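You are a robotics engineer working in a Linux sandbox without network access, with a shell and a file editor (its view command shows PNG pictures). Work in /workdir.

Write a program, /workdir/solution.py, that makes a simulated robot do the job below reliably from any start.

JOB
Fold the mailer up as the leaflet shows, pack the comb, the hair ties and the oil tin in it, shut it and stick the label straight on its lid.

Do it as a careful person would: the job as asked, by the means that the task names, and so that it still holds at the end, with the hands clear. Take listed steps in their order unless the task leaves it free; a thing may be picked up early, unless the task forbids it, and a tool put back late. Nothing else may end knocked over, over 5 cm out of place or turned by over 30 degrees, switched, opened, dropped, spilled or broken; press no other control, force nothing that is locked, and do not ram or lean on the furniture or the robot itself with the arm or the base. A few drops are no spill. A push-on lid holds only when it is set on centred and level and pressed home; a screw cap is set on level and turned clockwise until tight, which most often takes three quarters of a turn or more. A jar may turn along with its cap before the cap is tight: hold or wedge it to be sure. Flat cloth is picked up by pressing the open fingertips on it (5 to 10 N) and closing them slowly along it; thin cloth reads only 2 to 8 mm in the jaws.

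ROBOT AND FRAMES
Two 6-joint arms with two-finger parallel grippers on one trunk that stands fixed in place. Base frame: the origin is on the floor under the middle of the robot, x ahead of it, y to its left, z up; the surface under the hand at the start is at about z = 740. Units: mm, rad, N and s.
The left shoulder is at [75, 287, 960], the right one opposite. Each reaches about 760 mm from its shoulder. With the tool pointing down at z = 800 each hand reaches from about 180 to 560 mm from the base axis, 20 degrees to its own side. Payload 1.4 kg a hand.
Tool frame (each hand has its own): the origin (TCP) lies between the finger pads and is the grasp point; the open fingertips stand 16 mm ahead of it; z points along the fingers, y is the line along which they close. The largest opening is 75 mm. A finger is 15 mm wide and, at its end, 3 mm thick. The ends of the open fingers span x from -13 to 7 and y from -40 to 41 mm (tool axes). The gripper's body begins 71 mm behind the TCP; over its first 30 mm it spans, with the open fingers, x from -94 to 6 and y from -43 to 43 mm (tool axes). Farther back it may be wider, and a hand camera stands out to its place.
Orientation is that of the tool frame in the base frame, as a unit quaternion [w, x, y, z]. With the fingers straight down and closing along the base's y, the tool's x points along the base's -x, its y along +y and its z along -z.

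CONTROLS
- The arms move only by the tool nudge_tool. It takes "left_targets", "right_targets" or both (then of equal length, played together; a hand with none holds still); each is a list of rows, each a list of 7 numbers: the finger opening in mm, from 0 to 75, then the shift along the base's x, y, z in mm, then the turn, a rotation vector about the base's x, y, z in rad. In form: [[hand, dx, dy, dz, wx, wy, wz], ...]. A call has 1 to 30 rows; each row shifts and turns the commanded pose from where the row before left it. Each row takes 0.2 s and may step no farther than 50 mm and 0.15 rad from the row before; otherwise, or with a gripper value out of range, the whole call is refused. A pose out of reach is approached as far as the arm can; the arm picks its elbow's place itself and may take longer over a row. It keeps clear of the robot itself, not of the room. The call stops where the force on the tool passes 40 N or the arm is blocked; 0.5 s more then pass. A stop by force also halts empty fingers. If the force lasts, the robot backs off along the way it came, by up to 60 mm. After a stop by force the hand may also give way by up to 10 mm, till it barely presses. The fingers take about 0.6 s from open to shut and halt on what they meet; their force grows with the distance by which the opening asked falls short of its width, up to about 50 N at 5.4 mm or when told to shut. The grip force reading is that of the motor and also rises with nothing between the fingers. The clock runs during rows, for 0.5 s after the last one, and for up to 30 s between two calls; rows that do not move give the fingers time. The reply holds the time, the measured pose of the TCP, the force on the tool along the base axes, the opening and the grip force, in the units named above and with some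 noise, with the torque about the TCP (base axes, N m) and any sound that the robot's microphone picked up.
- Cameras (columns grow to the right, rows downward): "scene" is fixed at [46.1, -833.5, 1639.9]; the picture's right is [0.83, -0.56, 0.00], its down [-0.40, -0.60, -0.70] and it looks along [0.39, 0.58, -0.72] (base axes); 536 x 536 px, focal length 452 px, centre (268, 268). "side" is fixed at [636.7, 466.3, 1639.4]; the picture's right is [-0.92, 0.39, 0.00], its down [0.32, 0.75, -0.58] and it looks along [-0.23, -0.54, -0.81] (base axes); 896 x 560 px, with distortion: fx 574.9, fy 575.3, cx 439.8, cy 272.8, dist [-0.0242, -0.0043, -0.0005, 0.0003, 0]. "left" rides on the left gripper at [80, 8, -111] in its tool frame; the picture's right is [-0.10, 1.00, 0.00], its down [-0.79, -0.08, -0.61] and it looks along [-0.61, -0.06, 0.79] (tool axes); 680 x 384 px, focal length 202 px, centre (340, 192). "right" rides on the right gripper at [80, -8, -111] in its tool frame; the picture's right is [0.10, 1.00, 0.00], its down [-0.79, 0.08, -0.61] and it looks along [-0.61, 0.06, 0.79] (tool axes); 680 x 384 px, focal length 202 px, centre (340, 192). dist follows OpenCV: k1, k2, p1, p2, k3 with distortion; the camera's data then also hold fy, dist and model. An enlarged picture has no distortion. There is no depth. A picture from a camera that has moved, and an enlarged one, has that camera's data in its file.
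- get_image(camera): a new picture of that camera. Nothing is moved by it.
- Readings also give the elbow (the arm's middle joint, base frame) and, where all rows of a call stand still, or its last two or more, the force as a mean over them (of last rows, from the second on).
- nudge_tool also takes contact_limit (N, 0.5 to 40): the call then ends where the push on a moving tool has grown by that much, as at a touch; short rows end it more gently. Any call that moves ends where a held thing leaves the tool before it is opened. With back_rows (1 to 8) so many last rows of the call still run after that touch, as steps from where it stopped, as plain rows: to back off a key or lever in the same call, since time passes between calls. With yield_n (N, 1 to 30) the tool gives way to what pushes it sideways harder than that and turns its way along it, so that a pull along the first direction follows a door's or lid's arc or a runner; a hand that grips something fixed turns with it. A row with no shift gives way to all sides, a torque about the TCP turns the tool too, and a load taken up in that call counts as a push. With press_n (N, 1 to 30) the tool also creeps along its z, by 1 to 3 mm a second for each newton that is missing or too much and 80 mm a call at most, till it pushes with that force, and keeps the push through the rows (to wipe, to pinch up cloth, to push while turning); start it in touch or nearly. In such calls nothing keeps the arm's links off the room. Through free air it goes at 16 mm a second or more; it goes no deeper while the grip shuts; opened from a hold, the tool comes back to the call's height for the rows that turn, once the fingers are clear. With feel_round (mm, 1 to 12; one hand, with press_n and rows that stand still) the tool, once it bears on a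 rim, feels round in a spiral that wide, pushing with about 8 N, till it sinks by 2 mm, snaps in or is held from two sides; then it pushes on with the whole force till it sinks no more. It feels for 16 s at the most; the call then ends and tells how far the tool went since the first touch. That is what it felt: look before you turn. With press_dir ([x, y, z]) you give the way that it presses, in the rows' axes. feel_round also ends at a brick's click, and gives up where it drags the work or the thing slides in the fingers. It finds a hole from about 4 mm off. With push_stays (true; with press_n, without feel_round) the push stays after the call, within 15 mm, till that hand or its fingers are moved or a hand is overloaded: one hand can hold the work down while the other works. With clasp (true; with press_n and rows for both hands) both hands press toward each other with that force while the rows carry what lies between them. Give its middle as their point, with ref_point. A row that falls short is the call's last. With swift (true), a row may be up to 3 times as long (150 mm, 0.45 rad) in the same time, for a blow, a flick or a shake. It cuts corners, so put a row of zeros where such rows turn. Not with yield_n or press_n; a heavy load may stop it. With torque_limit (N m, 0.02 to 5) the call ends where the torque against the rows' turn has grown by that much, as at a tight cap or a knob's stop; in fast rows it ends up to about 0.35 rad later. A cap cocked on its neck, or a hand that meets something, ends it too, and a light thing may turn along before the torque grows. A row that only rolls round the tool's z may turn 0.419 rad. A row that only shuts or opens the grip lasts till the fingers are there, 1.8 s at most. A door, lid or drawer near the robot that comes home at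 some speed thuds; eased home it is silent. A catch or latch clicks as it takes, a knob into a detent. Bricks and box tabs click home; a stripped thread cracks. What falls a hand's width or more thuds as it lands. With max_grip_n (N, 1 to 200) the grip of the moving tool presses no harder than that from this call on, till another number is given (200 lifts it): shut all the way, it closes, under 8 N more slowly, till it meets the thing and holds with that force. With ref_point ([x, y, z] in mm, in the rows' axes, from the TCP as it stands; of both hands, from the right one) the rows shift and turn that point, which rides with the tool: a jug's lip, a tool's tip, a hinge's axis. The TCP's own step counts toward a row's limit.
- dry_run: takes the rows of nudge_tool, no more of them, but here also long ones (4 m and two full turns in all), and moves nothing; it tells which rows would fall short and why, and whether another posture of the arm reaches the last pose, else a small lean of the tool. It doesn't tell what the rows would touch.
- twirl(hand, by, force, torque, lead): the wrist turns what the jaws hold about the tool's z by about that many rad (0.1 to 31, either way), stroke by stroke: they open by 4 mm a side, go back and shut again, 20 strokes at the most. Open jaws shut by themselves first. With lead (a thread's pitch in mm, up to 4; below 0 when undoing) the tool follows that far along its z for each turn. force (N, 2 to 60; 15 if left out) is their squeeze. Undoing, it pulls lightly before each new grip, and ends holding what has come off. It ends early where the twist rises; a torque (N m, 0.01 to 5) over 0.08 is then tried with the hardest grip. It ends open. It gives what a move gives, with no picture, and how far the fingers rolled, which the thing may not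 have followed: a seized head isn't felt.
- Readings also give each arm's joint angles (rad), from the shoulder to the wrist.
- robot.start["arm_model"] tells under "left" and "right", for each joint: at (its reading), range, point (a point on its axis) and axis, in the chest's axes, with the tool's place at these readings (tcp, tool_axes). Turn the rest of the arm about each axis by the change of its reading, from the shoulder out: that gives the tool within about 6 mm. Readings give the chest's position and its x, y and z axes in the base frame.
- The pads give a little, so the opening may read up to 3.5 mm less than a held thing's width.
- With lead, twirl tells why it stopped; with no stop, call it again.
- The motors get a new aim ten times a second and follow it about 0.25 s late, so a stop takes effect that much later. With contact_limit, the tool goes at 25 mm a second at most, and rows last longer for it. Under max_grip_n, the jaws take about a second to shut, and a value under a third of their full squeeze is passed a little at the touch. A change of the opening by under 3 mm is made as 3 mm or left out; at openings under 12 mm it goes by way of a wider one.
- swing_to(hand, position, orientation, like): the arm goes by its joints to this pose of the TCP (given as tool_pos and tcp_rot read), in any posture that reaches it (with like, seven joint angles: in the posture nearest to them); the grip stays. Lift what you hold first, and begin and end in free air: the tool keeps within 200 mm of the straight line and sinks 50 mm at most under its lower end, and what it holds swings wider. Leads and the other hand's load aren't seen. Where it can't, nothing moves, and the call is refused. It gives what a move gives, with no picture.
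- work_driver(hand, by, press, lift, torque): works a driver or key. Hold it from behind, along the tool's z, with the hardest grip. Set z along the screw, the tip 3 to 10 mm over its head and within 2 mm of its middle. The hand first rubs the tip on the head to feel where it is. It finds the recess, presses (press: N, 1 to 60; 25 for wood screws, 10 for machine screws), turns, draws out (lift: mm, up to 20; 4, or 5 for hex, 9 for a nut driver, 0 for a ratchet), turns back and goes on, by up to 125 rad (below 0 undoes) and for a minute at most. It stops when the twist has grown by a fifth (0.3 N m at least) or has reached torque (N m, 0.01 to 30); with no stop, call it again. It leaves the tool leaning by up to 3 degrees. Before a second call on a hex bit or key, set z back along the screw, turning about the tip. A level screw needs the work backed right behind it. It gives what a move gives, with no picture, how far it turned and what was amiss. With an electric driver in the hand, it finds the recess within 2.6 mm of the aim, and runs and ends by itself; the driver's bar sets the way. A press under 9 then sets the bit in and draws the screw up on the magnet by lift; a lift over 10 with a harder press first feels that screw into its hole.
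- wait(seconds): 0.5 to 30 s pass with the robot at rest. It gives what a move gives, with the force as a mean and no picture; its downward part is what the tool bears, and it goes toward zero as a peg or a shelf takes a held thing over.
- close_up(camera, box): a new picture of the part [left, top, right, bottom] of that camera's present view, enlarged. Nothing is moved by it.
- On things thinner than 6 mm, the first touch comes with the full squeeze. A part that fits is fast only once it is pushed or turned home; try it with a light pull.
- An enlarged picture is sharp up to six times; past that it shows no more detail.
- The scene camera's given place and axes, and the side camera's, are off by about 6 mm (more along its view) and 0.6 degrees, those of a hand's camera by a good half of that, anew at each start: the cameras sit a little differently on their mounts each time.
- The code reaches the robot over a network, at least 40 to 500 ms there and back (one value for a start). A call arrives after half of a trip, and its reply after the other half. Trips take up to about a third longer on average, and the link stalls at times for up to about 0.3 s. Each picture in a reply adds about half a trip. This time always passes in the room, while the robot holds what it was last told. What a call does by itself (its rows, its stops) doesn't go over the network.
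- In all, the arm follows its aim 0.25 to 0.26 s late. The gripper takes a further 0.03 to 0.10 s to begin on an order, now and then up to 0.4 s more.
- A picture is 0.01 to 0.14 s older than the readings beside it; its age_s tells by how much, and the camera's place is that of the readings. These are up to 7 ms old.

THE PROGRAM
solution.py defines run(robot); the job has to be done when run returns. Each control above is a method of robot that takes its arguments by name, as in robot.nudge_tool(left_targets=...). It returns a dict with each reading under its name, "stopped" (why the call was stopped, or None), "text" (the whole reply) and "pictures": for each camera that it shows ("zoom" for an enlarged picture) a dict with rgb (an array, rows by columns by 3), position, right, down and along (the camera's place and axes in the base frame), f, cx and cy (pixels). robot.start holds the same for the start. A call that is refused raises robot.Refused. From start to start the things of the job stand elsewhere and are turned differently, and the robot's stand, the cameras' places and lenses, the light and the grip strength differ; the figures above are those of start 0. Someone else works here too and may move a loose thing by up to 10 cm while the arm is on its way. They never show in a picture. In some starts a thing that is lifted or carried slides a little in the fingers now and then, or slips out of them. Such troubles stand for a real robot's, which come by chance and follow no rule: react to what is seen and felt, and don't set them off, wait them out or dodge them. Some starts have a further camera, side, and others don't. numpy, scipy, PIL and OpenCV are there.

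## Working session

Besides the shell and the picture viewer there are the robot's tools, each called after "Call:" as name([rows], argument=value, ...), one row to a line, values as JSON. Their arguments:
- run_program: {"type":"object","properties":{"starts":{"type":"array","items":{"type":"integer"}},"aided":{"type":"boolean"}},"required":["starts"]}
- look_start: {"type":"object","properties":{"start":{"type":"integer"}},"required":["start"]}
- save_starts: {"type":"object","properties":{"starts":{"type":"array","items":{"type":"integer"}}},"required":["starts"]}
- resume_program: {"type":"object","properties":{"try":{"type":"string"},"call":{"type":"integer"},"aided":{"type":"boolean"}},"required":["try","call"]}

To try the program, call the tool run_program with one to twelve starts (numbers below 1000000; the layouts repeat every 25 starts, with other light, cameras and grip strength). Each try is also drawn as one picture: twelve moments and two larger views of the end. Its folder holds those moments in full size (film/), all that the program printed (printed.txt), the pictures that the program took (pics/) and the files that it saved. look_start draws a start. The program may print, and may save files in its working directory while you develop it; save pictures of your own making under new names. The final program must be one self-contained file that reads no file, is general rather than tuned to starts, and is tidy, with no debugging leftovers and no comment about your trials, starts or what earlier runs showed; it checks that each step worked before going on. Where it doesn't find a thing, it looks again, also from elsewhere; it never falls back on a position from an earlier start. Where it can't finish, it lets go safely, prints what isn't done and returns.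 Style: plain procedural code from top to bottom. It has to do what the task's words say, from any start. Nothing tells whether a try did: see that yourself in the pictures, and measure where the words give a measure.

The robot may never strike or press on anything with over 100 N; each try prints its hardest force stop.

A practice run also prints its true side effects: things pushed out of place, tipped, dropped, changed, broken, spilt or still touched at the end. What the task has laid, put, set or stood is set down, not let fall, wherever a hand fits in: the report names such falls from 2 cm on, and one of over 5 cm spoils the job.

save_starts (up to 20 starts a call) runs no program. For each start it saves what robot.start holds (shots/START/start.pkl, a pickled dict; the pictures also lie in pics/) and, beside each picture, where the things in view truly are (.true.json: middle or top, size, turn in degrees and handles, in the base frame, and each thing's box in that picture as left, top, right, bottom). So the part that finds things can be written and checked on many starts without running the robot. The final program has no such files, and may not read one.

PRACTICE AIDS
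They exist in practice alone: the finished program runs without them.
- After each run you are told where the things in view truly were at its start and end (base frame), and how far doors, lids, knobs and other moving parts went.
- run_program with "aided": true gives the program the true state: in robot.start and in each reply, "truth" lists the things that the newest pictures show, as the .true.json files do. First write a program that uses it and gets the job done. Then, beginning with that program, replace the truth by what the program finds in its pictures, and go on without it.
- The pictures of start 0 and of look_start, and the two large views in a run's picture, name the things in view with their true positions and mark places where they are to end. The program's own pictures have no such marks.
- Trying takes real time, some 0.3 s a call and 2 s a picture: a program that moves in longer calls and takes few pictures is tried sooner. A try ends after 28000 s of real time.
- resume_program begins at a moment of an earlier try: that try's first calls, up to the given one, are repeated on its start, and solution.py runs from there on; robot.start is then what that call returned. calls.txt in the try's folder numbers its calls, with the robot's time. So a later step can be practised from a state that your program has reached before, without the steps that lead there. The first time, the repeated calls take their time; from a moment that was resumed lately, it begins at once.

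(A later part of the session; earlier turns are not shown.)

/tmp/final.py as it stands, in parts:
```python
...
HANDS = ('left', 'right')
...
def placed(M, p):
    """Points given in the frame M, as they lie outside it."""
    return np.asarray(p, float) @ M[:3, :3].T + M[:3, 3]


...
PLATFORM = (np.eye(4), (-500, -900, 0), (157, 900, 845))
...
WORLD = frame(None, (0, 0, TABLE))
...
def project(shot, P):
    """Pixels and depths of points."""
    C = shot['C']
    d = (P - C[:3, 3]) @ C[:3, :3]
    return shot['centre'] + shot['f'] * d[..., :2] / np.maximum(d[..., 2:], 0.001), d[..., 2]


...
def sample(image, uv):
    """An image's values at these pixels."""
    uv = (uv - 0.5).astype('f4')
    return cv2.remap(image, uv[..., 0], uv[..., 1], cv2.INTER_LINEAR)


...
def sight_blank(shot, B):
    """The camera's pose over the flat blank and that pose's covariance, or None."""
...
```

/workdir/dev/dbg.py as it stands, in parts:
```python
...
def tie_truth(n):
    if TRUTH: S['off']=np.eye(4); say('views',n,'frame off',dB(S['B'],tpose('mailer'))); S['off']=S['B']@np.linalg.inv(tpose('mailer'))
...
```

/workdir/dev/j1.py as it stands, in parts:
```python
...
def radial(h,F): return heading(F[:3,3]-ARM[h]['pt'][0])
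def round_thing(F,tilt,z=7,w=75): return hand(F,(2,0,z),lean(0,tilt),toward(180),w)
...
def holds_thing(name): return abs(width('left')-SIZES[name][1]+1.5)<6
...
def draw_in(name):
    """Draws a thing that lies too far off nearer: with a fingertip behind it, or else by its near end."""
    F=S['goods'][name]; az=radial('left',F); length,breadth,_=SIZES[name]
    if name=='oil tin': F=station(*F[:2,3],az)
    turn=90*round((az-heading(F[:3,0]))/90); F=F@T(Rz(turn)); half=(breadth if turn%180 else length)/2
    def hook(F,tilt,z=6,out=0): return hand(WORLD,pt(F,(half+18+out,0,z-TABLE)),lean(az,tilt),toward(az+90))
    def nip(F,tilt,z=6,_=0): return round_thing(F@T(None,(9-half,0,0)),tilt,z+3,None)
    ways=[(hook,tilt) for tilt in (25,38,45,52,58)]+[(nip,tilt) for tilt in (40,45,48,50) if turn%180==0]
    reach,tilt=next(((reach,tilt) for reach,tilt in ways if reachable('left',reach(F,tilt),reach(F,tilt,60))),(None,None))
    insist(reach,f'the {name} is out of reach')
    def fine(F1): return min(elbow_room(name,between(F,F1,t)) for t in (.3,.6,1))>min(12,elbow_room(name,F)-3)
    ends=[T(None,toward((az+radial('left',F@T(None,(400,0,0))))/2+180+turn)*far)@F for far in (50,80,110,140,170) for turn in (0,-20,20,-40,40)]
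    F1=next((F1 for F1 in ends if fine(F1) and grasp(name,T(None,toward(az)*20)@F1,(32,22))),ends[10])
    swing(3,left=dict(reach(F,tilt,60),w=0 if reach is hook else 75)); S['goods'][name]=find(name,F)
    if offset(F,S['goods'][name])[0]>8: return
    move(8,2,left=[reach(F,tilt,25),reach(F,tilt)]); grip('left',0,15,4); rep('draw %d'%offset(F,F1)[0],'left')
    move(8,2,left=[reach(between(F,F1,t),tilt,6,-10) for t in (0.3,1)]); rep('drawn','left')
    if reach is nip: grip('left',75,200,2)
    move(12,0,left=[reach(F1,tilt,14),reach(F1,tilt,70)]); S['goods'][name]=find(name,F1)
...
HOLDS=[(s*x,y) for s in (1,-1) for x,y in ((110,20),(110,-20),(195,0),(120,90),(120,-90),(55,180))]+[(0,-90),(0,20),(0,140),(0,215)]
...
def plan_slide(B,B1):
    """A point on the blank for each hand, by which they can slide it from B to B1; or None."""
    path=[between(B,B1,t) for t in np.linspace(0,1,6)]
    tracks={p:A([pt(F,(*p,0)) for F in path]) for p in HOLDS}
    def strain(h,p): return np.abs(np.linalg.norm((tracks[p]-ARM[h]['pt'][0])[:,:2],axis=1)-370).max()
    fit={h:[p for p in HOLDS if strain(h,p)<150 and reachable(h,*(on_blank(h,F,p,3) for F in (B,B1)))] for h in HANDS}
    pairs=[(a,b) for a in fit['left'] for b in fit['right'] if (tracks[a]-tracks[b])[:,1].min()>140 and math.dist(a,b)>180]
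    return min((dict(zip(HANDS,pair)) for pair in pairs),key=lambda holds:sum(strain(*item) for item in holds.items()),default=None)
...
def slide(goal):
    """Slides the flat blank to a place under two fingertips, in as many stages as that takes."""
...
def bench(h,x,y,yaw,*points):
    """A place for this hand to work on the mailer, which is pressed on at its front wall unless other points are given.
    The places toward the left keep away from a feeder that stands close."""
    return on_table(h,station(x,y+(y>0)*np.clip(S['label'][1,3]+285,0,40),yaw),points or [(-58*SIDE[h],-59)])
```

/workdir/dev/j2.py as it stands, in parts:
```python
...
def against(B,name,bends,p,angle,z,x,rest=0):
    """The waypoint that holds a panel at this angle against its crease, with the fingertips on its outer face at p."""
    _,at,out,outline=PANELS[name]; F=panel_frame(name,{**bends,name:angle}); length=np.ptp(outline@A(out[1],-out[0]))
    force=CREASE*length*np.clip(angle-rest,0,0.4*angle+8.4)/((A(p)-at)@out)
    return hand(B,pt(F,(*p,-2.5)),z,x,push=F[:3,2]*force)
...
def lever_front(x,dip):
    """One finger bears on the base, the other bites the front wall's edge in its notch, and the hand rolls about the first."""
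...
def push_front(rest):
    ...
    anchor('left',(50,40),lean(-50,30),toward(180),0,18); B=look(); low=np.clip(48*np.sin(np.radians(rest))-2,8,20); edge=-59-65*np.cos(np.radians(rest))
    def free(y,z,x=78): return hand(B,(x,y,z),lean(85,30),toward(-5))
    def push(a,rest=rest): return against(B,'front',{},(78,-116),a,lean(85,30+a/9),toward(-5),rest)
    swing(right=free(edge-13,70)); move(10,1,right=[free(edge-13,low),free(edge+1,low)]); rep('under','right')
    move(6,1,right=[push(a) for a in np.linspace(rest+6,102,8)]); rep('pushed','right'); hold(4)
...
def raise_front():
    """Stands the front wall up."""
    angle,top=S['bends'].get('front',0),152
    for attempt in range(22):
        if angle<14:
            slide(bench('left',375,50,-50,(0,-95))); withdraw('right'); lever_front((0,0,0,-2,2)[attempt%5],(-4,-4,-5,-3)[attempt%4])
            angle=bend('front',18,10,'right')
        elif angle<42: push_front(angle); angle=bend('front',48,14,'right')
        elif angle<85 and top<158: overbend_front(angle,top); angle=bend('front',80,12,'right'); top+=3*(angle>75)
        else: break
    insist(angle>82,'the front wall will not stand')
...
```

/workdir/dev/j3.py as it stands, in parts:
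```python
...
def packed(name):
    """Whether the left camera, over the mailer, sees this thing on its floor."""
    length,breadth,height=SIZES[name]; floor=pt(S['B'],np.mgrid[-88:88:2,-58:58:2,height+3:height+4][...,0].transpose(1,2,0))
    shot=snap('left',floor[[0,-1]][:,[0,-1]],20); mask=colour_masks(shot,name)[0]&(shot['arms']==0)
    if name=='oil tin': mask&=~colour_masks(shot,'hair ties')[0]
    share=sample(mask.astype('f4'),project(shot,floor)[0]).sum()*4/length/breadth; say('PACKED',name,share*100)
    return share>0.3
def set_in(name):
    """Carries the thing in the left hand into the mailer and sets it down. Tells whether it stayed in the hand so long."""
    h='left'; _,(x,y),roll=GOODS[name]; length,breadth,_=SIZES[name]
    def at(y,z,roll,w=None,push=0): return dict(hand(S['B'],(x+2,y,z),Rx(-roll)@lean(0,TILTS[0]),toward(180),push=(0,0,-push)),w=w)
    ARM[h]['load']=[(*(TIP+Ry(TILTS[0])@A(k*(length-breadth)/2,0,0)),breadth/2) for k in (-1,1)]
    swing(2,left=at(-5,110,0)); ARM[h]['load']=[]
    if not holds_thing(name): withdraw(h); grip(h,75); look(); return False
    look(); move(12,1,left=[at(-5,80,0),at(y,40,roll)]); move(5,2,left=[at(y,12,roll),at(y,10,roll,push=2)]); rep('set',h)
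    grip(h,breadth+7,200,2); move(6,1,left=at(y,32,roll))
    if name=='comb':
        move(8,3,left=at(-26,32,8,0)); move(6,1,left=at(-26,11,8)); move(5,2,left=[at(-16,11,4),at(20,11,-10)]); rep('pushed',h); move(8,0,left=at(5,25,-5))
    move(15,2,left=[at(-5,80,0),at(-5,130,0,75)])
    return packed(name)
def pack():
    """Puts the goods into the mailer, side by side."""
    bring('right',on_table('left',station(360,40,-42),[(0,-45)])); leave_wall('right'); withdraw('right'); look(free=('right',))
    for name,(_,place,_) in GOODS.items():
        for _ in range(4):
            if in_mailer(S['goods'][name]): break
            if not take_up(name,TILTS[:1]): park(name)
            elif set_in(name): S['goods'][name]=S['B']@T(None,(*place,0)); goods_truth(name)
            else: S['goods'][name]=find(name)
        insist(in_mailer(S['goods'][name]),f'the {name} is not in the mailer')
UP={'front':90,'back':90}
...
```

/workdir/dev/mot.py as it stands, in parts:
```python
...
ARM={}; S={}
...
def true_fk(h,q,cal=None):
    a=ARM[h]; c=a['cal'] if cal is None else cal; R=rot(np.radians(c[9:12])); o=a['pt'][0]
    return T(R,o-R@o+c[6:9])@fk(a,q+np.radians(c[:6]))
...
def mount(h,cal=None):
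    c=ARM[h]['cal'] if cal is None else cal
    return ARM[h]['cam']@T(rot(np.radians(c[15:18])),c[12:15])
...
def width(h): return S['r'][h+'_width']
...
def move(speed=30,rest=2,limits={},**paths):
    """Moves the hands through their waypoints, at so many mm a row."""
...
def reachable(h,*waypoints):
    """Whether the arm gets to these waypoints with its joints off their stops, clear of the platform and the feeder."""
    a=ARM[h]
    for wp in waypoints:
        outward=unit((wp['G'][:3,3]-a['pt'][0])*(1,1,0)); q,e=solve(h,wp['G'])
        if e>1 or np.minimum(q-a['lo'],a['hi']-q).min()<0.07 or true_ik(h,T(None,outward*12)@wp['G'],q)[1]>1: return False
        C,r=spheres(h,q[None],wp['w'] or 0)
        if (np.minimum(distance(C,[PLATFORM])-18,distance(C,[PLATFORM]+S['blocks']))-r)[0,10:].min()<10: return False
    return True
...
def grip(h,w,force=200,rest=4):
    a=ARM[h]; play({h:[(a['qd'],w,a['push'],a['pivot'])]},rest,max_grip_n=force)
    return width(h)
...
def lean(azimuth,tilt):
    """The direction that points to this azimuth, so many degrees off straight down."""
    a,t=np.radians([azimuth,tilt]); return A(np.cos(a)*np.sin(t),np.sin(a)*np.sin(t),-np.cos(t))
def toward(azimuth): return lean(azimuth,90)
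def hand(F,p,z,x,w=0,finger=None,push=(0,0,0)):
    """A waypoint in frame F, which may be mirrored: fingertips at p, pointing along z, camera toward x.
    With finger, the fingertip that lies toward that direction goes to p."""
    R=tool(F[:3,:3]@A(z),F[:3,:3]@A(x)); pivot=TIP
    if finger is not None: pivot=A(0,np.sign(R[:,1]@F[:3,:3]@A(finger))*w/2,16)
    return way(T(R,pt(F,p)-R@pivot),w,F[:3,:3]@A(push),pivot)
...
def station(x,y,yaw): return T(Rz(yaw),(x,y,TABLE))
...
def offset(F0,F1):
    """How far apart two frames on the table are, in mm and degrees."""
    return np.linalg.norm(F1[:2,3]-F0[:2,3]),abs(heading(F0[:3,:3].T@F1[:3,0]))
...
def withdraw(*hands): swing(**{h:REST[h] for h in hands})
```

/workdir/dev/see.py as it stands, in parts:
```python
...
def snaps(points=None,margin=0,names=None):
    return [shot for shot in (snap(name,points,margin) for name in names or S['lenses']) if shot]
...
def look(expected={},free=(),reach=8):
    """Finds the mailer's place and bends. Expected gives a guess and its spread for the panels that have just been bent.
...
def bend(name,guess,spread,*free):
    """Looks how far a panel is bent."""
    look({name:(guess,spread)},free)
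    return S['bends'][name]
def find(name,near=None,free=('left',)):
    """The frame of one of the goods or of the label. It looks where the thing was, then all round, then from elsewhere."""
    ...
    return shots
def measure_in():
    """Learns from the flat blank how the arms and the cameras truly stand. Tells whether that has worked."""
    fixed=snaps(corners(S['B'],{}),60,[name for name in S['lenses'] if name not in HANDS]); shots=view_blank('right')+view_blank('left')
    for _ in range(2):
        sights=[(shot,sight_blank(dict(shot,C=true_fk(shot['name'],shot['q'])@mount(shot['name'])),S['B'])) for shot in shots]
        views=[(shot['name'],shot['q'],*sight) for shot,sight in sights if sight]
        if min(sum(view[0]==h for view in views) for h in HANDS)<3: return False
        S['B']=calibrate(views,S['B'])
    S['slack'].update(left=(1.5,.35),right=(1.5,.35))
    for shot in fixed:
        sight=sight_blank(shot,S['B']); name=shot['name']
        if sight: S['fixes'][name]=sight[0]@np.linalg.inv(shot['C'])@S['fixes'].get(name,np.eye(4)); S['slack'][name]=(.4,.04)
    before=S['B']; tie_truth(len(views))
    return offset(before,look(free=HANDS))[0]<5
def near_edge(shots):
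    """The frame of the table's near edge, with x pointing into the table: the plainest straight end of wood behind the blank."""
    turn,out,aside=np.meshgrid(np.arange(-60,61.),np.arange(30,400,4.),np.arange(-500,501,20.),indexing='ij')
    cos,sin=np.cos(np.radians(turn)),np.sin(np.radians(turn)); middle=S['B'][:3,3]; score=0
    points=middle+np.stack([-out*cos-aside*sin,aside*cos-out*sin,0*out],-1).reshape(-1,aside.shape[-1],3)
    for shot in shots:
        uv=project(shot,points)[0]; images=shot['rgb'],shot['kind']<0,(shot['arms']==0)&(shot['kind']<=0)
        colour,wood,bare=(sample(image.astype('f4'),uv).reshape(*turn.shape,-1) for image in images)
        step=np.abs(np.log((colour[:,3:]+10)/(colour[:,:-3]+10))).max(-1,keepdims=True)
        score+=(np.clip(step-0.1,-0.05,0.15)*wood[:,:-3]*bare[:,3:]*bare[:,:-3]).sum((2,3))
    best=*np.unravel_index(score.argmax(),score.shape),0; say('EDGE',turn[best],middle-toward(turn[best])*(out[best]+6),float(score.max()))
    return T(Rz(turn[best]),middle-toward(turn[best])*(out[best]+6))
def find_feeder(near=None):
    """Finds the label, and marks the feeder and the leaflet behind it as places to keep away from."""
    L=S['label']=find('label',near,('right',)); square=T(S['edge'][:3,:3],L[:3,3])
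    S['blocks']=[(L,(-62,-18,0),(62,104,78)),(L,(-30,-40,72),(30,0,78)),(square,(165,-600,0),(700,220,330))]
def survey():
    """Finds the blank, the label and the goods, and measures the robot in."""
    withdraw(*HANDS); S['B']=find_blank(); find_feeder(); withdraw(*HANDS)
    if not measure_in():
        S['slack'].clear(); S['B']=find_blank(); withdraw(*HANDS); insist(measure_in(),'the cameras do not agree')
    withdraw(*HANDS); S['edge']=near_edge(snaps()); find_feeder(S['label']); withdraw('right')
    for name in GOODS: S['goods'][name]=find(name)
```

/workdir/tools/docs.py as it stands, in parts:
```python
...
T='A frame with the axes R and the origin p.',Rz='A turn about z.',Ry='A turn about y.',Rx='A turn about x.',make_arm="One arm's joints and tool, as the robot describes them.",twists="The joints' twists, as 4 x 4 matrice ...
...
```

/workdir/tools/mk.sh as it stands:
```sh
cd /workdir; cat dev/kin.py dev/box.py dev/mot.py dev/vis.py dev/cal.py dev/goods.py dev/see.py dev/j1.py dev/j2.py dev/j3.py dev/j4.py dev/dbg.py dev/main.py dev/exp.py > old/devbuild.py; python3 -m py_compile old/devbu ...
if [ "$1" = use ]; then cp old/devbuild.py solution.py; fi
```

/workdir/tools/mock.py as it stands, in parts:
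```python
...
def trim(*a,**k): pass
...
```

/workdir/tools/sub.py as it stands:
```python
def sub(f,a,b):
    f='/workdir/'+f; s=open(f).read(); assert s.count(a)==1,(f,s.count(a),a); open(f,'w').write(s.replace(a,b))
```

```bash
cd /workdir && python3 - <<'E'
import sys; sys.path.insert(0,'tools')
from sub import sub
# A
s=open('dev/see.py').read(); a=s.index('def near_edge'); b=s.index('def find_feeder')
s=s[:a]+s[b:]
new='''def near_edge(shots):
    """The frame of the table's near edge, with x pointing into the table: a plain straight end of wood between the robot and the blank."""
    turn,out,aside=np.meshgrid(np.arange(-60,61.,1.5),np.arange(30,330,4.),np.arange(-500,501,25.),indexing='ij')
    cos,sin=np.cos(np.radians(turn)),np.sin(np.radians(turn)); middle=S['B'][:3,3]; score=0
    points=middle+np.stack([-out*cos-aside*sin,aside*cos-out*sin,0*out],-1); ahead=points[...,:1]>PLATFORM[2][0]+30
    for shot in shots:
        uv=project(shot,points.reshape(-1,aside.shape[-1],3))[0]; images=shot['rgb'],shot['kind']<0,(shot['arms']==0)&(shot['kind']<=0)
        colour,wood,bare=(sample(image.astype('f4'),uv).reshape(*turn.shape,-1)*ahead for image in images)
        step=np.abs(np.log((colour[:,3:]+10)/(colour[:,:-3]+10))).max(-1,keepdims=True)
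        score+=(np.clip(step-0.1,-0.05,0.15)*wood[:,:-3]*bare[:,3:]*bare[:,:-3]).sum((2,3))
    best=*np.unravel_index(score.argmax(),score.shape),0; say('EDGE',turn[best],middle-toward(turn[best])*(out[best]+6),float(score.max()))
    return T(Rz(turn[best]),middle-toward(turn[best])*(out[best]+6)) if score.max()>11 else WORLD
'''
s=s.replace('def measure_in():',new+'def measure_in():'); open('dev/see.py','w').write(s)
sub('dev/see.py','''    """Learns from the flat blank how the arms and the cameras truly stand. Tells whether that has worked."""''','''    """Learns from the flat blank how the arms and the cameras truly stand, and where the table ends. Tells whether that has worked."""''')
sub('dev/see.py','''    for _ in range(2):
        sights=[(shot,sight_blank(dict(shot,C=true_fk(shot['name'],shot['q'])@mount(shot['name'])),S['B'])) for shot in shots]
        views=[(shot['name'],shot['q'],*sight) for shot,sight in sights if sight]
''','''    def placed(shot): return dict(shot,C=true_fk(shot['name'],shot['q'])@mount(shot['name']))
    for _ in range(2):
        views=[(shot['name'],shot['q'],*sight) for shot in shots if (sight:=sight_blank(placed(shot),S['B']))]
''')
sub('dev/see.py','''        if sight: S['fixes'][name]=sight[0]@np.linalg.inv(shot['C'])@S['fixes'].get(name,np.eye(4)); S['slack'][name]=(.4,.04)
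    before=S['B']; tie_truth(len(views))
''','''        if sight: S['fixes'][name]=sight[0]@np.linalg.inv(shot['C'])@S['fixes'].get(name,np.eye(4)); S['slack'][name]=(.4,.04); shot['C']=sight[0]
    S['edge']=near_edge(fixed+[placed(shot) for shot in shots]); before=S['B']; tie_truth(len(views))
''')
sub('dev/see.py',"withdraw(*HANDS); S['edge']=near_edge(snaps()); find_feeder","withdraw(*HANDS); find_feeder")
# B
sub('dev/j2.py','''    def free(y,z,x=78): return hand(B,(x,y,z),lean(85,30),toward(-5))
    def push(a,rest=rest): return against(B,'front',{},(78,-116),a,lean(85,30+a/9),toward(-5),rest)
''','''    tilt=np.interp(rest,(16,24),(43,30))
    def free(y,z,x=78): return hand(B,(x,y,z),lean(85,tilt),toward(-5))
    def push(a,rest=rest): return against(B,'front',{},(78,-116),a,lean(85,max(tilt,30+a/9)),toward(-5),rest)
''')
sub('dev/j2.py','''    angle,top=S['bends'].get('front',0),152
    for attempt in range(22):
        if angle<14:
            slide(bench('left',375,50,-50,(0,-95))); withdraw('right'); lever_front((0,0,0,-2,2)[attempt%5],(-4,-4,-5,-3)[attempt%4])
            angle=bend('front',18,10,'right')
''','''    angle,top,place=S['bends'].get('front',0),152,bench('left',375,50,-50,(0,-95))
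    for attempt in range(22):
        if angle<14 or angle<60 and np.any(A(offset(S['B'],place))>(20,8)): slide(place); withdraw('right')
        if angle<14: lever_front((0,0,0,-2,2)[attempt%5],(-4,-4,-5,-3)[attempt%4]); angle=bend('front',18,10,'right')
''')
sub('dev/j1.py',"    fit={h:[p for p in HOLDS if strain(h,p)<150","    flat=[p for p in HOLDS if p[1]>-59 or S['bends'].get('front',0)<5]\n    fit={h:[p for p in flat if strain(h,p)<150")
# C
sub('dev/j3.py','''    if not holds_thing(name): withdraw(h); grip(h,75); look(); return False
    look(); move(12,1,left=[at(-5,80,0),at(y,40,roll)])''','''    if not holds_thing(name): move(15,2,left=at(-5,130,0,75)); look(); return packed(name)
    look(); move(12,1,left=[at(-5,80,0),at(y,40,roll)])''')
sub('dev/j3.py','Tells whether it stayed in the hand so long.','Tells whether it is seen to lie there.')
sub('dev/j3.py',"            else: S['goods'][name]=find(name)\n","            else: withdraw('left'); S['goods'][name]=find(name)\n")
sub('dev/j3.py','return share>0.3','return share>0.25')
E
grep -n "def raise_front" -A10 dev/j2.py; grep -n "reachable" dev/*.py | cut -c1-60
```

```text
46:def raise_front():
47-    """Stands the front wall up."""
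48-    angle,top,place=S['bends'].get('front',0),152,bench('left',375,50,-50,(0,-95))
49-    for attempt in range(22):
50-        if angle<14 or angle<60 and np.any(A(offset(S['B'],place))>(20,8)): slide(place); withdraw('right')
51-        if angle<14: lever_front((0,0,0,-2,2)[attempt%5],(-4,-4,-5,-3)[attempt%4]); angle=bend('front',18,10,'right')
52-        elif angle<42: push_front(angle); angle=bend('front',48,14,'right')
53-        elif angle<85 and top<158: overbend_front(angle,top); angle=bend('front',80,12,'right'); top+=3*(angle>75)
54-        else: break
55-    insist(angle>82,'the front wall will not stand')
56-def on_wall(F,w=0,down=0,up=0):
dev/j1.py:18:    return next(((F,tilt) for tilt in tilts if 
dev/j1.py:43:    reach,tilt=next(((reach,tilt) for reach,til
dev/j1.py:90:    fit={h:[p for p in flat if strain(h,p)<150 
dev/j4.py:39:        side=next((side for side in ways if rea
dev/mot.py:155:def reachable(h,*waypoints):
dev/see.py:30:        if reachable(h,g) and room(h,solve(h,g
```

```bash
cd /workdir && python3 - <<'E'
import sys; sys.path.insert(0,'tools')
from sub import sub
sub('dev/j3.py',"    if not holds_thing(name): move(15,2,left=at(-5,130,0,75))","    if width(h)<8: move(15,2,left=at(-5,130,0,75))")
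sub('dev/mot.py',"def reachable(h,*waypoints):","def reachable(h,*waypoints,spare=12):")
sub('dev/mot.py',"outward*12","outward*spare")
sub('dev/j1.py',"    def nip(F,tilt,z=6,_=0): return round_thing(F@T(None,(9-half,0,0)),tilt,z+3,None)","    def nip(F,tilt,z=6,_=0): return round_thing(F@T(None,((15 if name=='oil tin' else 9)-half,0,0)),tilt,z+3,None)")
sub('dev/j1.py',"    reach,tilt=next(((reach,tilt) for reach,tilt in ways if reachable('left',reach(F,tilt),reach(F,tilt,60))),(None,None))",
"    reach,tilt=next(((reach,tilt) for spare in (12,0) for reach,tilt in ways if reachable('left',reach(F,tilt),reach(F,tilt,60),spare=spare)),(None,None))")
sub('dev/j1.py',"left=[reach(F,tilt,25),reach(F,tilt)]); grip(","left=[reach(F,tilt,25),reach(F,tilt)]); trim('left',tries=2); grip(")
E
sh tools/mk.sh; cat > /tmp/t6.py <<'E'
exec(open('/workdir/tools/off.py').read())
arm,st,tr=pickle.load(open('/workdir/runs/091_start502/mark_putting_the_goods_aside.pkl','rb')); ARM.update(arm); S.update(st)
F=station(741.6,32.8,0); az=radial('left',F); F=station(741.6,32.8,az)
for far in (-30,-20,-10,0,10):
  G=F@T(None,(far,0,0)); print(far,[(tilt,sp,reachable('left',round_thing(G@T(None,(-11,0,0)),tilt,9,None),spare=sp),reachable('left',round_thing(G@T(None,(-11,0,0)),tilt,63,None),spare=sp)) for tilt in (48,50,52) for sp in (12,0)])
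E
python3 /tmp/t6.py; S=1 python3 tools/mock.py "push_front(15) if slide(bench('left',375,50,-50,(0,-95))) else push_front(15)," 0 11 23 2>&1 | head; V=1 python3 tools/mock.py "S.update(B=bench('left',375,50,-50,(0,-95)));push_front(15);push_front(26)" 0 11 23 | cut -c1-200
```

```text
-30 [(48, 12, False, False), (48, 0, True, True), (50, 12, False, False), (50, 0, True, True), (52, 12, True, True), (52, 0, True, True)]
-20 [(48, 12, False, False), (48, 0, False, False), (50, 12, False, False), (50, 0, True, False), (52, 12, False, False), (52, 0, True, True)]
-10 [(48, 12, False, False), (48, 0, False, False), (50, 12, False, False), (50, 0, False, False), (52, 12, False, False), (52, 0, False, False)]
0 [(48, 12, False, False), (48, 0, False, False), (50, 12, False, False), (50, 0, False, False), (52, 12, False, False), (52, 0, False, False)]
10 [(48, 12, False, False), (48, 0, False, False), (50, 12, False, False), (50, 0, False, False), (52, 12, False, False), (52, 0, False, False)]
layout 0
Traceback (most recent call last):
  File "/workdir/tools/mock.py", line 66, in <module>
    for n in names: eval(n if '(' in n else n+'()')
                    ~~~~^^^^^^^^^^^^^^^^^^^^^^^^^^^
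  File "<string>", line 1
    push_front(15) if slide(bench('left'
                                 ^
SyntaxError: '(' was never closed
layout 0
  anchor:anchor          l [ 25.  56.  77.  39.  61. -18.] j(18, 'l', 4) plat 182 arm 274 link (65, 'l', 'cam', 'back') block (190, 'l', 'motor', 'leaflet')
  push_front:under       r [ 51.  30. 157. -49. 101. -78.] j(14, 'r', 3) plat 21 arm 154 link (67, 'r', 'body', 'table') block (153, 'r', 'cam', 'label')
  push_front:pushed      r [ 48.  23. 141. -26.  99. -80.] j(18, 'r', 3) plat 34 arm 81 link (71, 'r', 'body', 'table') block (153, 'r', 'cam', 'label')
  anchor:anchor          l [ 25.  56.  77.  39.  61. -18.] j(16, 'r', 3) plat 42 arm 89 link (65, 'l', 'cam', 'back') block (137, 'r', 'tip', 'label')
  push_front:under       r [ 48.  21. 146. -16.  97. -78.] j(22, 'r', 4) plat 53 arm 137 link (92, 'r', 'body', 'table') block (143, 'r', 'tip', 'label')
  push_front:pushed      r [ 48.  22. 139. -22.  99. -80.] j(28, 'r', 3) plat 65 arm 80 link (95, 'r', 'body', 'table') block (155, 'r', 'cam', 'label')
  cpu 1 time 70 [array([609., -22., -86.]), array([272., 241., -31.]), array([508., 249., 157.])]
layout 11
  anchor:anchor          l [ 13.  53.  82.  39.  61. -24.] j(18, 'l', 4) plat 180 arm 374 link (65, 'l', 'cam', 'back') block (133, 'l', 'motor', 'leaflet')
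  push_front:under       r [ 51.  36. 138. -36.  95. -84.] j(20, 'r', 4) plat 67 arm 154 link (67, 'r', 'body', 'table') block (280, 'r', 'tip', 'label')
  push_front:pushed      r [ 50.  34. 119. -16.  95. -85.] j(33, 'r', 6) plat 79 arm 81 link (71, 'r', 'body', 'table') block (242, 'r', 'tip', 'feeder')
  anchor:anchor          l [ 13.  53.  82.  39.  61. -24.] j(17, 'r', 4) plat 84 arm 89 link (65, 'l', 'cam', 'back') block (135, 'l', 'motor', 'leaflet')
  push_front:under       r [ 50.  32. 125.  -7.  93. -84.] j(22, 'r', 4) plat 97 arm 137 link (92, 'r', 'body', 'table') block (290, 'r', 'tip', 'feeder')
  push_front:pushed      r [ 50.  34. 118. -13.  95. -85.] j(33, 'r', 6) plat 108 arm 80 link (95, 'r', 'body', 'table') block (242, 'r', 'tip', 'feeder')
  cpu 1 time 70 [array([ 299.,  467., -168.]), array([ 494.,  578., -123.]), array([ 247.,  603., -173.])]
layout 23
  anchor:anchor          l [ 22.  54.  81.  39.  61. -23.] j(18, 'l', 4) plat 180 arm 302 link (65, 'l', 'cam', 'back') block (249, 'l', 'tip', 'feeder')
  push_front:under       r [ 55.  31. 151. -43. 104. -75.] j(20, 'r', 3) plat 21 arm 154 link (67, 'r', 'body', 'table') block (173, 'r', 'tip', 'label')
  push_front:pushed      r [ 52.  26. 135. -22. 101. -77.] j(24, 'r', 3) plat 34 arm 81 link (71, 'r', 'body', 'table') block (223, 'r', 'cam', 'feeder')
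  anchor:anchor          l [ 22.  54.  81.  39.  61. -23.] j(17, 'r', 4) plat 42 arm 89 link (65, 'l', 'cam', 'back') block (221, 'r', 'tip', 'feeder')
  push_front:under       r [ 53.  24. 139. -13.  99. -75.] j(22, 'r', 4) plat 53 arm 137 link (92, 'r', 'body', 'table') block (229, 'r', 'tip', 'feeder')
  push_front:pushed      r [ 52.  26. 133. -19. 101. -77.] j(34, 'r', 3) plat 65 arm 80 link (95, 'r', 'body', 'table') block (223, 'r', 'cam', 'feeder')
  cpu 1 time 70 [array([ 789.,  334., -163.]), array([ 533.,  404., -148.]), array([710., 163.,  39.])]
```

```bash
cd /workdir && python3 - <<'E'
import sys; sys.path.insert(0,'tools')
from sub import sub
sub('dev/j2.py',"(16,24),(43,30)","(16,24),(42,30)")
E
sh tools/mk.sh use; cat opt.json; python3 tools/mock.py 'clear_table,raise_front,raise_back,fold_sides,pack,fold_wings,shut,stick_label' 11 23 7 2>&1 | cut -c1-200; python3 - <<'E'
import re
s=open('/workdir/old/devbuild.py').read(); compile(s,'x','exec'); print('ok',len(s))
E
```

```text
{"halt":0}
layout 11
  peel:pinch label       r  j(17, 'l', 4) plat 103 arm 97 link (45, 'l', 'cam', 'outer-') block (-6, 'r', 'tip', 'label')
layout 23
  peel:pinch label       r  j(17, 'l', 4) plat 66 arm 92 link (45, 'l', 'cam', 'outer-') block (-7, 'r', 'tip', 'label')
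layout 7
  peel:pinch label       r  j(16, 'l', 4) plat 66 arm 105 link (41, 'r', 'body', 'top+') block (-7, 'r', 'tip', 'label')
ok 91252
```

Call:
run_program(starts=[511,536,586,521,500,507,508,509,510,512,513,523], aided=true)

```text
start 511: the program ran to its end; ended at 1299 s after 820 calls; force stops 1, the hardest at 40 N; side effects: none; picture: runs/092_start511/film.png
truly, at the start (base frame, mm): mailer middle [388.0, 136.0, 741.0], turned -50.0 degrees; comb middle [299.0, 467.0, 748.0], turned -168.0 degrees; mailer inside top [391.0, 139.0, 743.0], turned -50.0 degrees; hair ties middle [494.0, 578.0, 748.0], turned -123.0 degrees; oil tin middle [247.0, 603.0, 749.0], turned -173.0 degrees; label middle [729.0, 24.0, 815.0], turned -41.0 degrees; mailer front wall middle [318.0, 78.0, 741.0], turned to -0.0 degrees (shut 90.0, open 0.0); mailer left front ear middle [241.0, 172.0, 741.0], turned to -0.0 degrees (shut 90.0, open 0.0); mailer right front ear middle [397.0, -14.0, 741.0], turned to -0.0 degrees (shut 90.0, open 0.0); mailer left outer wall middle [304.0, 237.0, 741.0], turned to -0.0 degrees (shut 90.0, open 0.0); mailer right outer wall middle [472.0, 36.0, 741.0], turned to -0.0 degrees (shut 90.0, open 0.0); mailer left wall top middle [281.0, 264.0, 741.0], turned to 0.0 degrees (shut 90.0, open 0.0); mailer right wall top middle [495.0, 8.0, 741.0], turned to 0.0 degrees (shut 90.0, open 0.0); mailer back wall middle [459.0, 195.0, 741.0], turned to -0.0 degrees (shut 90.0, open 0.0); mailer left inner wall middle [259.0, 291.0, 741.0], turned to 0.0 degrees (shut 90.0, open 0.0); mailer right inner wall middle [518.0, -19.0, 741.0], turned to 0.0 degrees (shut 90.0, open 0.0)
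truly, at the end (base frame, mm): mailer middle [432.0, 34.0, 741.0], turned -45.0 degrees; comb middle [456.0, 61.0, 751.0], turned 135.0 degrees; mailer inside top [435.0, 37.0, 743.0], turned -45.0 degrees; hair ties middle [436.0, 10.0, 751.0], turned 135.0 degrees; oil tin middle [387.0, 56.0, 752.0], turned 75.0 degrees; label middle [443.0, 21.0, 807.0], turned -45.0 degrees; mailer left wall top middle [364.0, 101.0, 806.0], turned to 91.9 degrees (shut 90.0, open 0.0); mailer left back ear middle [387.0, 123.0, 772.0], turned to 89.5 degrees (shut 90.0, open 0.0); mailer left outer wall middle [362.0, 103.0, 774.0], turned to 89.6 degrees (shut 90.0, open 0.0); mailer left inner wall middle [367.0, 98.0, 774.0], turned to 87.5 degrees (shut 90.0, open 0.0); mailer left lid wing middle [371.0, 94.0, 781.0], turned to 94.2 degrees (shut 90.0, open 0.0); mailer left front ear middle [341.0, 77.0, 773.0], turned to 89.5 degrees (shut 90.0, open 0.0); mailer front wall middle [390.0, -9.0, 774.0], turned to 89.4 degrees (shut 90.0, open 0.0); mailer tuck flap middle [392.0, -6.0, 775.0], turned to 89.5 degrees (shut 90.0, open 0.0); mailer right front ear middle [476.0, -56.0, 773.0], turned to 89.5 degrees (shut 90.0, open 0.0); mailer lid middle [432.0, 34.0, 805.0], turned to 90.1 degrees (shut 90.0, open 0.0)
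truly, parts that move: mailer front wall turns from 90 (shut) to 0 (open) degrees: -0 at the start, -0.1 to 149.7 on the way, 89.4 at the end; mailer left front ear turns from 90 (shut) to 0 (open) degrees: -0 at the start, -33.6 to 150.5 on the way, 89.5 at the end; mailer right front ear turns from 90 (shut) to 0 (open) degrees: -0 at the start, -33.6 to 153.3 on the way, 89.5 at the end; mailer left outer wall turns from 90 (shut) to 0 (open) degrees: -0 at the start, -0 to 90.4 on the way, 89.6 at the end; mailer right outer wall turns from 90 (shut) to 0 (open) degrees: -0 at the start, -0.1 to 90.4 on the way, 89.6 at the end; mailer left wall top turns from 90 (shut) to 0 (open) degrees: 0 at the start, -0.1 to 99.3 on the way, 91.9 at the end; mailer right wall top turns from 90 (shut) to 0 (open) degrees: 0 at the start, -0.3 to 99 on the way, 94.4 at the end; mailer back wall turns from 90 (shut) to 0 (open) degrees: -0 at the start, -0.1 to 148.1 on the way, 91 at the end

start 536: the program ran to its end; ended at 1466 s after 850 calls; force stops 1, the hardest at 40 N; side effects: none; picture: runs/092_start536/film.png
truly, at the start (base frame, mm): mailer middle [388.0, 136.0, 741.0], turned -50.0 degrees; comb middle [299.0, 467.0, 748.0], turned -168.0 degrees; mailer inside top [391.0, 139.0, 743.0], turned -50.0 degrees; hair ties middle [494.0, 578.0, 748.0], turned -123.0 degrees; oil tin middle [247.0, 603.0, 749.0], turned -173.0 degrees; label middle [729.0, 24.0, 815.0], turned -41.0 degrees; mailer left inner wall middle [259.0, 291.0, 741.0], turned to 0.0 degrees (shut 90.0, open 0.0); mailer right front ear middle [397.0, -14.0, 741.0], turned to -0.0 degrees (shut 90.0, open 0.0); mailer left wall top middle [281.0, 264.0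, 741.0], turned to 0.0 degrees (shut 90.0, open 0.0)
truly, at the end (base frame, mm): mailer middle [430.0, 37.0, 741.0], turned -46.0 degrees; comb middle [455.0, 63.0, 751.0], turned 134.0 degrees; mailer inside top [433.0, 40.0, 743.0], turned -46.0 degrees; hair ties middle [436.0, 8.0, 751.0], turned 134.0 degrees; oil tin middle [385.0, 60.0, 752.0], turned 75.0 degrees; label middle [442.0, 21.0, 806.0], turned -46.0 degrees; mailer left wall top middle [363.0, 105.0, 806.0], turned to 91.9 degrees (shut 90.0, open 0.0); mailer left back ear middle [386.0, 128.0, 772.0], turned to 89.5 degrees (shut 90.0, open 0.0); mailer left outer wall middle [361.0, 108.0, 774.0], turned to 89.6 degrees (shut 90.0, open 0.0); mailer left inner wall middle [366.0, 102.0, 774.0], turned to 87.5 degrees (shut 90.0, open 0.0); mailer left lid wing middle [371.0, 99.0, 781.0], turned to 93.6 degrees (shut 90.0, open 0.0); mailer left front ear middle [340.0, 82.0, 773.0], turned to 89.5 degrees (shut 90.0, open 0.0); mailer front wall middle [388.0, -4.0, 774.0], turned to 89.4 degrees (shut 90.0, open 0.0); mailer right front ear middle [473.0, -54.0, 773.0], turned to 89.5 degrees (shut 90.0, open 0.0); mailer tuck flap middle [390.0, -2.0, 774.0], turned to 88.8 degrees (shut 90.0, open 0.0); mailer lid middle [430.0, 37.0, 805.0], turned to 90.8 degrees (shut 90.0, open 0.0)
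truly, parts that move: mailer left inner wall turns from 90 (shut) to 0 (open) degrees: 0 at the start, 0 to 105.6 on the way, 87.5 at the end; mailer right front ear turns from 90 (shut) to 0 (open) degrees: -0 at the start, -33.1 to 153.5 on the way, 89.5 at the end; mailer left wall top turns from 90 (shut) to 0 (open) degrees: 0 at the start, -0.1 to 99.4 on the way, 91.9 at the end; mailer left back ear turns from 90 (shut) to 0 (open) degrees: 0 at the start, -31.5 to 145.4 on the way, 89.5 at the end; mailer left outer wall turns from 90 (shut) to 0 (open) degrees: -0 at the start, -0 to 90.4 on the way, 89.6 at the end; mailer left lid wing turns from 90 (shut) to 0 (open) degrees: 0 at the start, -0.8 to 158.2 on the way, 93.6 at the end; mailer left front ear turns from 90 (shut) to 0 (open) degrees: -0 at the start, -33.1 to 154 on the way, 89.5 at the end; mailer back wall turns from 90 (shut) to 0 (open) degrees: -0 at the start, -0.1 to 148.9 on the way, 91 at the end

start 586: the program ran to its end; ended at 1421 s after 820 calls; force stops 1, the hardest at 40 N; side effects: none; picture: runs/092_start586/film.png
truly, at the start (base frame, mm): mailer middle [388.0, 136.0, 741.0], turned -50.0 degrees; comb middle [299.0, 467.0, 748.0], turned -168.0 degrees; mailer inside top [391.0, 139.0, 743.0], turned -50.0 degrees; hair ties middle [494.0, 578.0, 748.0], turned -123.0 degrees; oil tin middle [247.0, 603.0, 749.0], turned -173.0 degrees; label middle [729.0, 24.0, 815.0], turned -41.0 degrees; mailer front wall middle [318.0, 78.0, 741.0], turned to -0.0 degrees (shut 90.0, open 0.0); mailer left front ear middle [241.0, 172.0, 741.0], turned to -0.0 degrees (shut 90.0, open 0.0); mailer right front ear middle [397.0, -14.0, 741.0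], turned to -0.0 degrees (shut 90.0, open 0.0); mailer left inner wall middle [259.0, 291.0, 741.0], turned to 0.0 degrees (shut 90.0, open 0.0); mailer left wall top middle [281.0, 264.0, 741.0], turned to 0.0 degrees (shut 90.0, open 0.0); mailer left outer wall middle [304.0, 237.0, 741.0], turned to -0.0 degrees (shut 90.0, open 0.0); mailer left back ear middle [380.0, 287.0, 741.0], turned to 0.0 degrees (shut 90.0, open 0.0); mailer right outer wall middle [472.0, 36.0, 741.0], turned to -0.0 degrees (shut 90.0, open 0.0); mailer right wall top middle [495.0, 8.0, 741.0], turned to 0.0 degrees (shut 90.0, open 0.0); mailer back wall middle [459.0, 195.0, 741.0], turned to -0.0 degrees (shut 90.0, open 0.0)
truly, at the end (base frame, mm): mailer middle [426.0, 38.0, 741.0], turned -45.0 degrees; comb middle [451.0, 66.0, 751.0], turned 135.0 degrees; mailer inside top [429.0, 41.0, 743.0], turned -45.0 degrees; hair ties middle [434.0, 10.0, 751.0], turned 135.0 degrees; oil tin middle [383.0, 62.0, 752.0], turned 74.0 degrees; label middle [439.0, 21.0, 806.0], turned -45.0 degrees; mailer left wall top middle [359.0, 105.0, 806.0], turned to 92.2 degrees (shut 90.0, open 0.0); mailer left back ear middle [382.0, 128.0, 772.0], turned to 89.5 degrees (shut 90.0, open 0.0); mailer left outer wall middle [357.0, 108.0, 774.0], turned to 89.6 degrees (shut 90.0, open 0.0); mailer left inner wall middle [362.0, 103.0, 774.0], turned to 87.1 degrees (shut 90.0, open 0.0); mailer left lid wing middle [367.0, 99.0, 780.0], turned to 93.3 degrees (shut 90.0, open 0.0); mailer left front ear middle [336.0, 82.0, 773.0], turned to 89.5 degrees (shut 90.0, open 0.0); mailer front wall middle [384.0, -4.0, 774.0], turned to 89.3 degrees (shut 90.0, open 0.0); mailer right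 front ear middle [470.0, -53.0, 773.0], turned to 89.5 degrees (shut 90.0, open 0.0); mailer tuck flap middle [387.0, -2.0, 773.0], turned to 88.4 degrees (shut 90.0, open 0.0); mailer lid middle [427.0, 38.0, 804.0], turned to 91.2 degrees (shut 90.0, open 0.0)
truly, parts that move: mailer front wall turns from 90 (shut) to 0 (open) degrees: -0 at the start, -0.1 to 149.3 on the way, 89.3 at the end; mailer left front ear turns from 90 (shut) to 0 (open) degrees: -0 at the start, -31.6 to 152.4 on the way, 89.5 at the end; mailer right front ear turns from 90 (shut) to 0 (open) degrees: -0 at the start, -31.6 to 152.5 on the way, 89.5 at the end; mailer left inner wall turns from 90 (shut) to 0 (open) degrees: 0 at the start, 0 to 104.6 on the way, 87.1 at the end; mailer left wall top turns from 90 (shut) to 0 (open) degrees: 0 at the start, 0 to 99.8 on the way, 92.2 at the end; mailer left outer wall turns from 90 (shut) to 0 (open) degrees: -0 at the start, -0 to 90.4 on the way, 89.6 at the end; mailer left back ear turns from 90 (shut) to 0 (open) degrees: 0 at the start, -28.5 to 148.4 on the way, 89.5 at the end; mailer right outer wall turns from 90 (shut) to 0 (open) degrees: -0 at the start, -0.1 to 90.4 on the way, 89.6 at the end

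start 521: the program ran to its end; ended at 1478 s after 927 calls; force stops 0; side effects: kit label is still touched; picture: runs/092_start521/film.png
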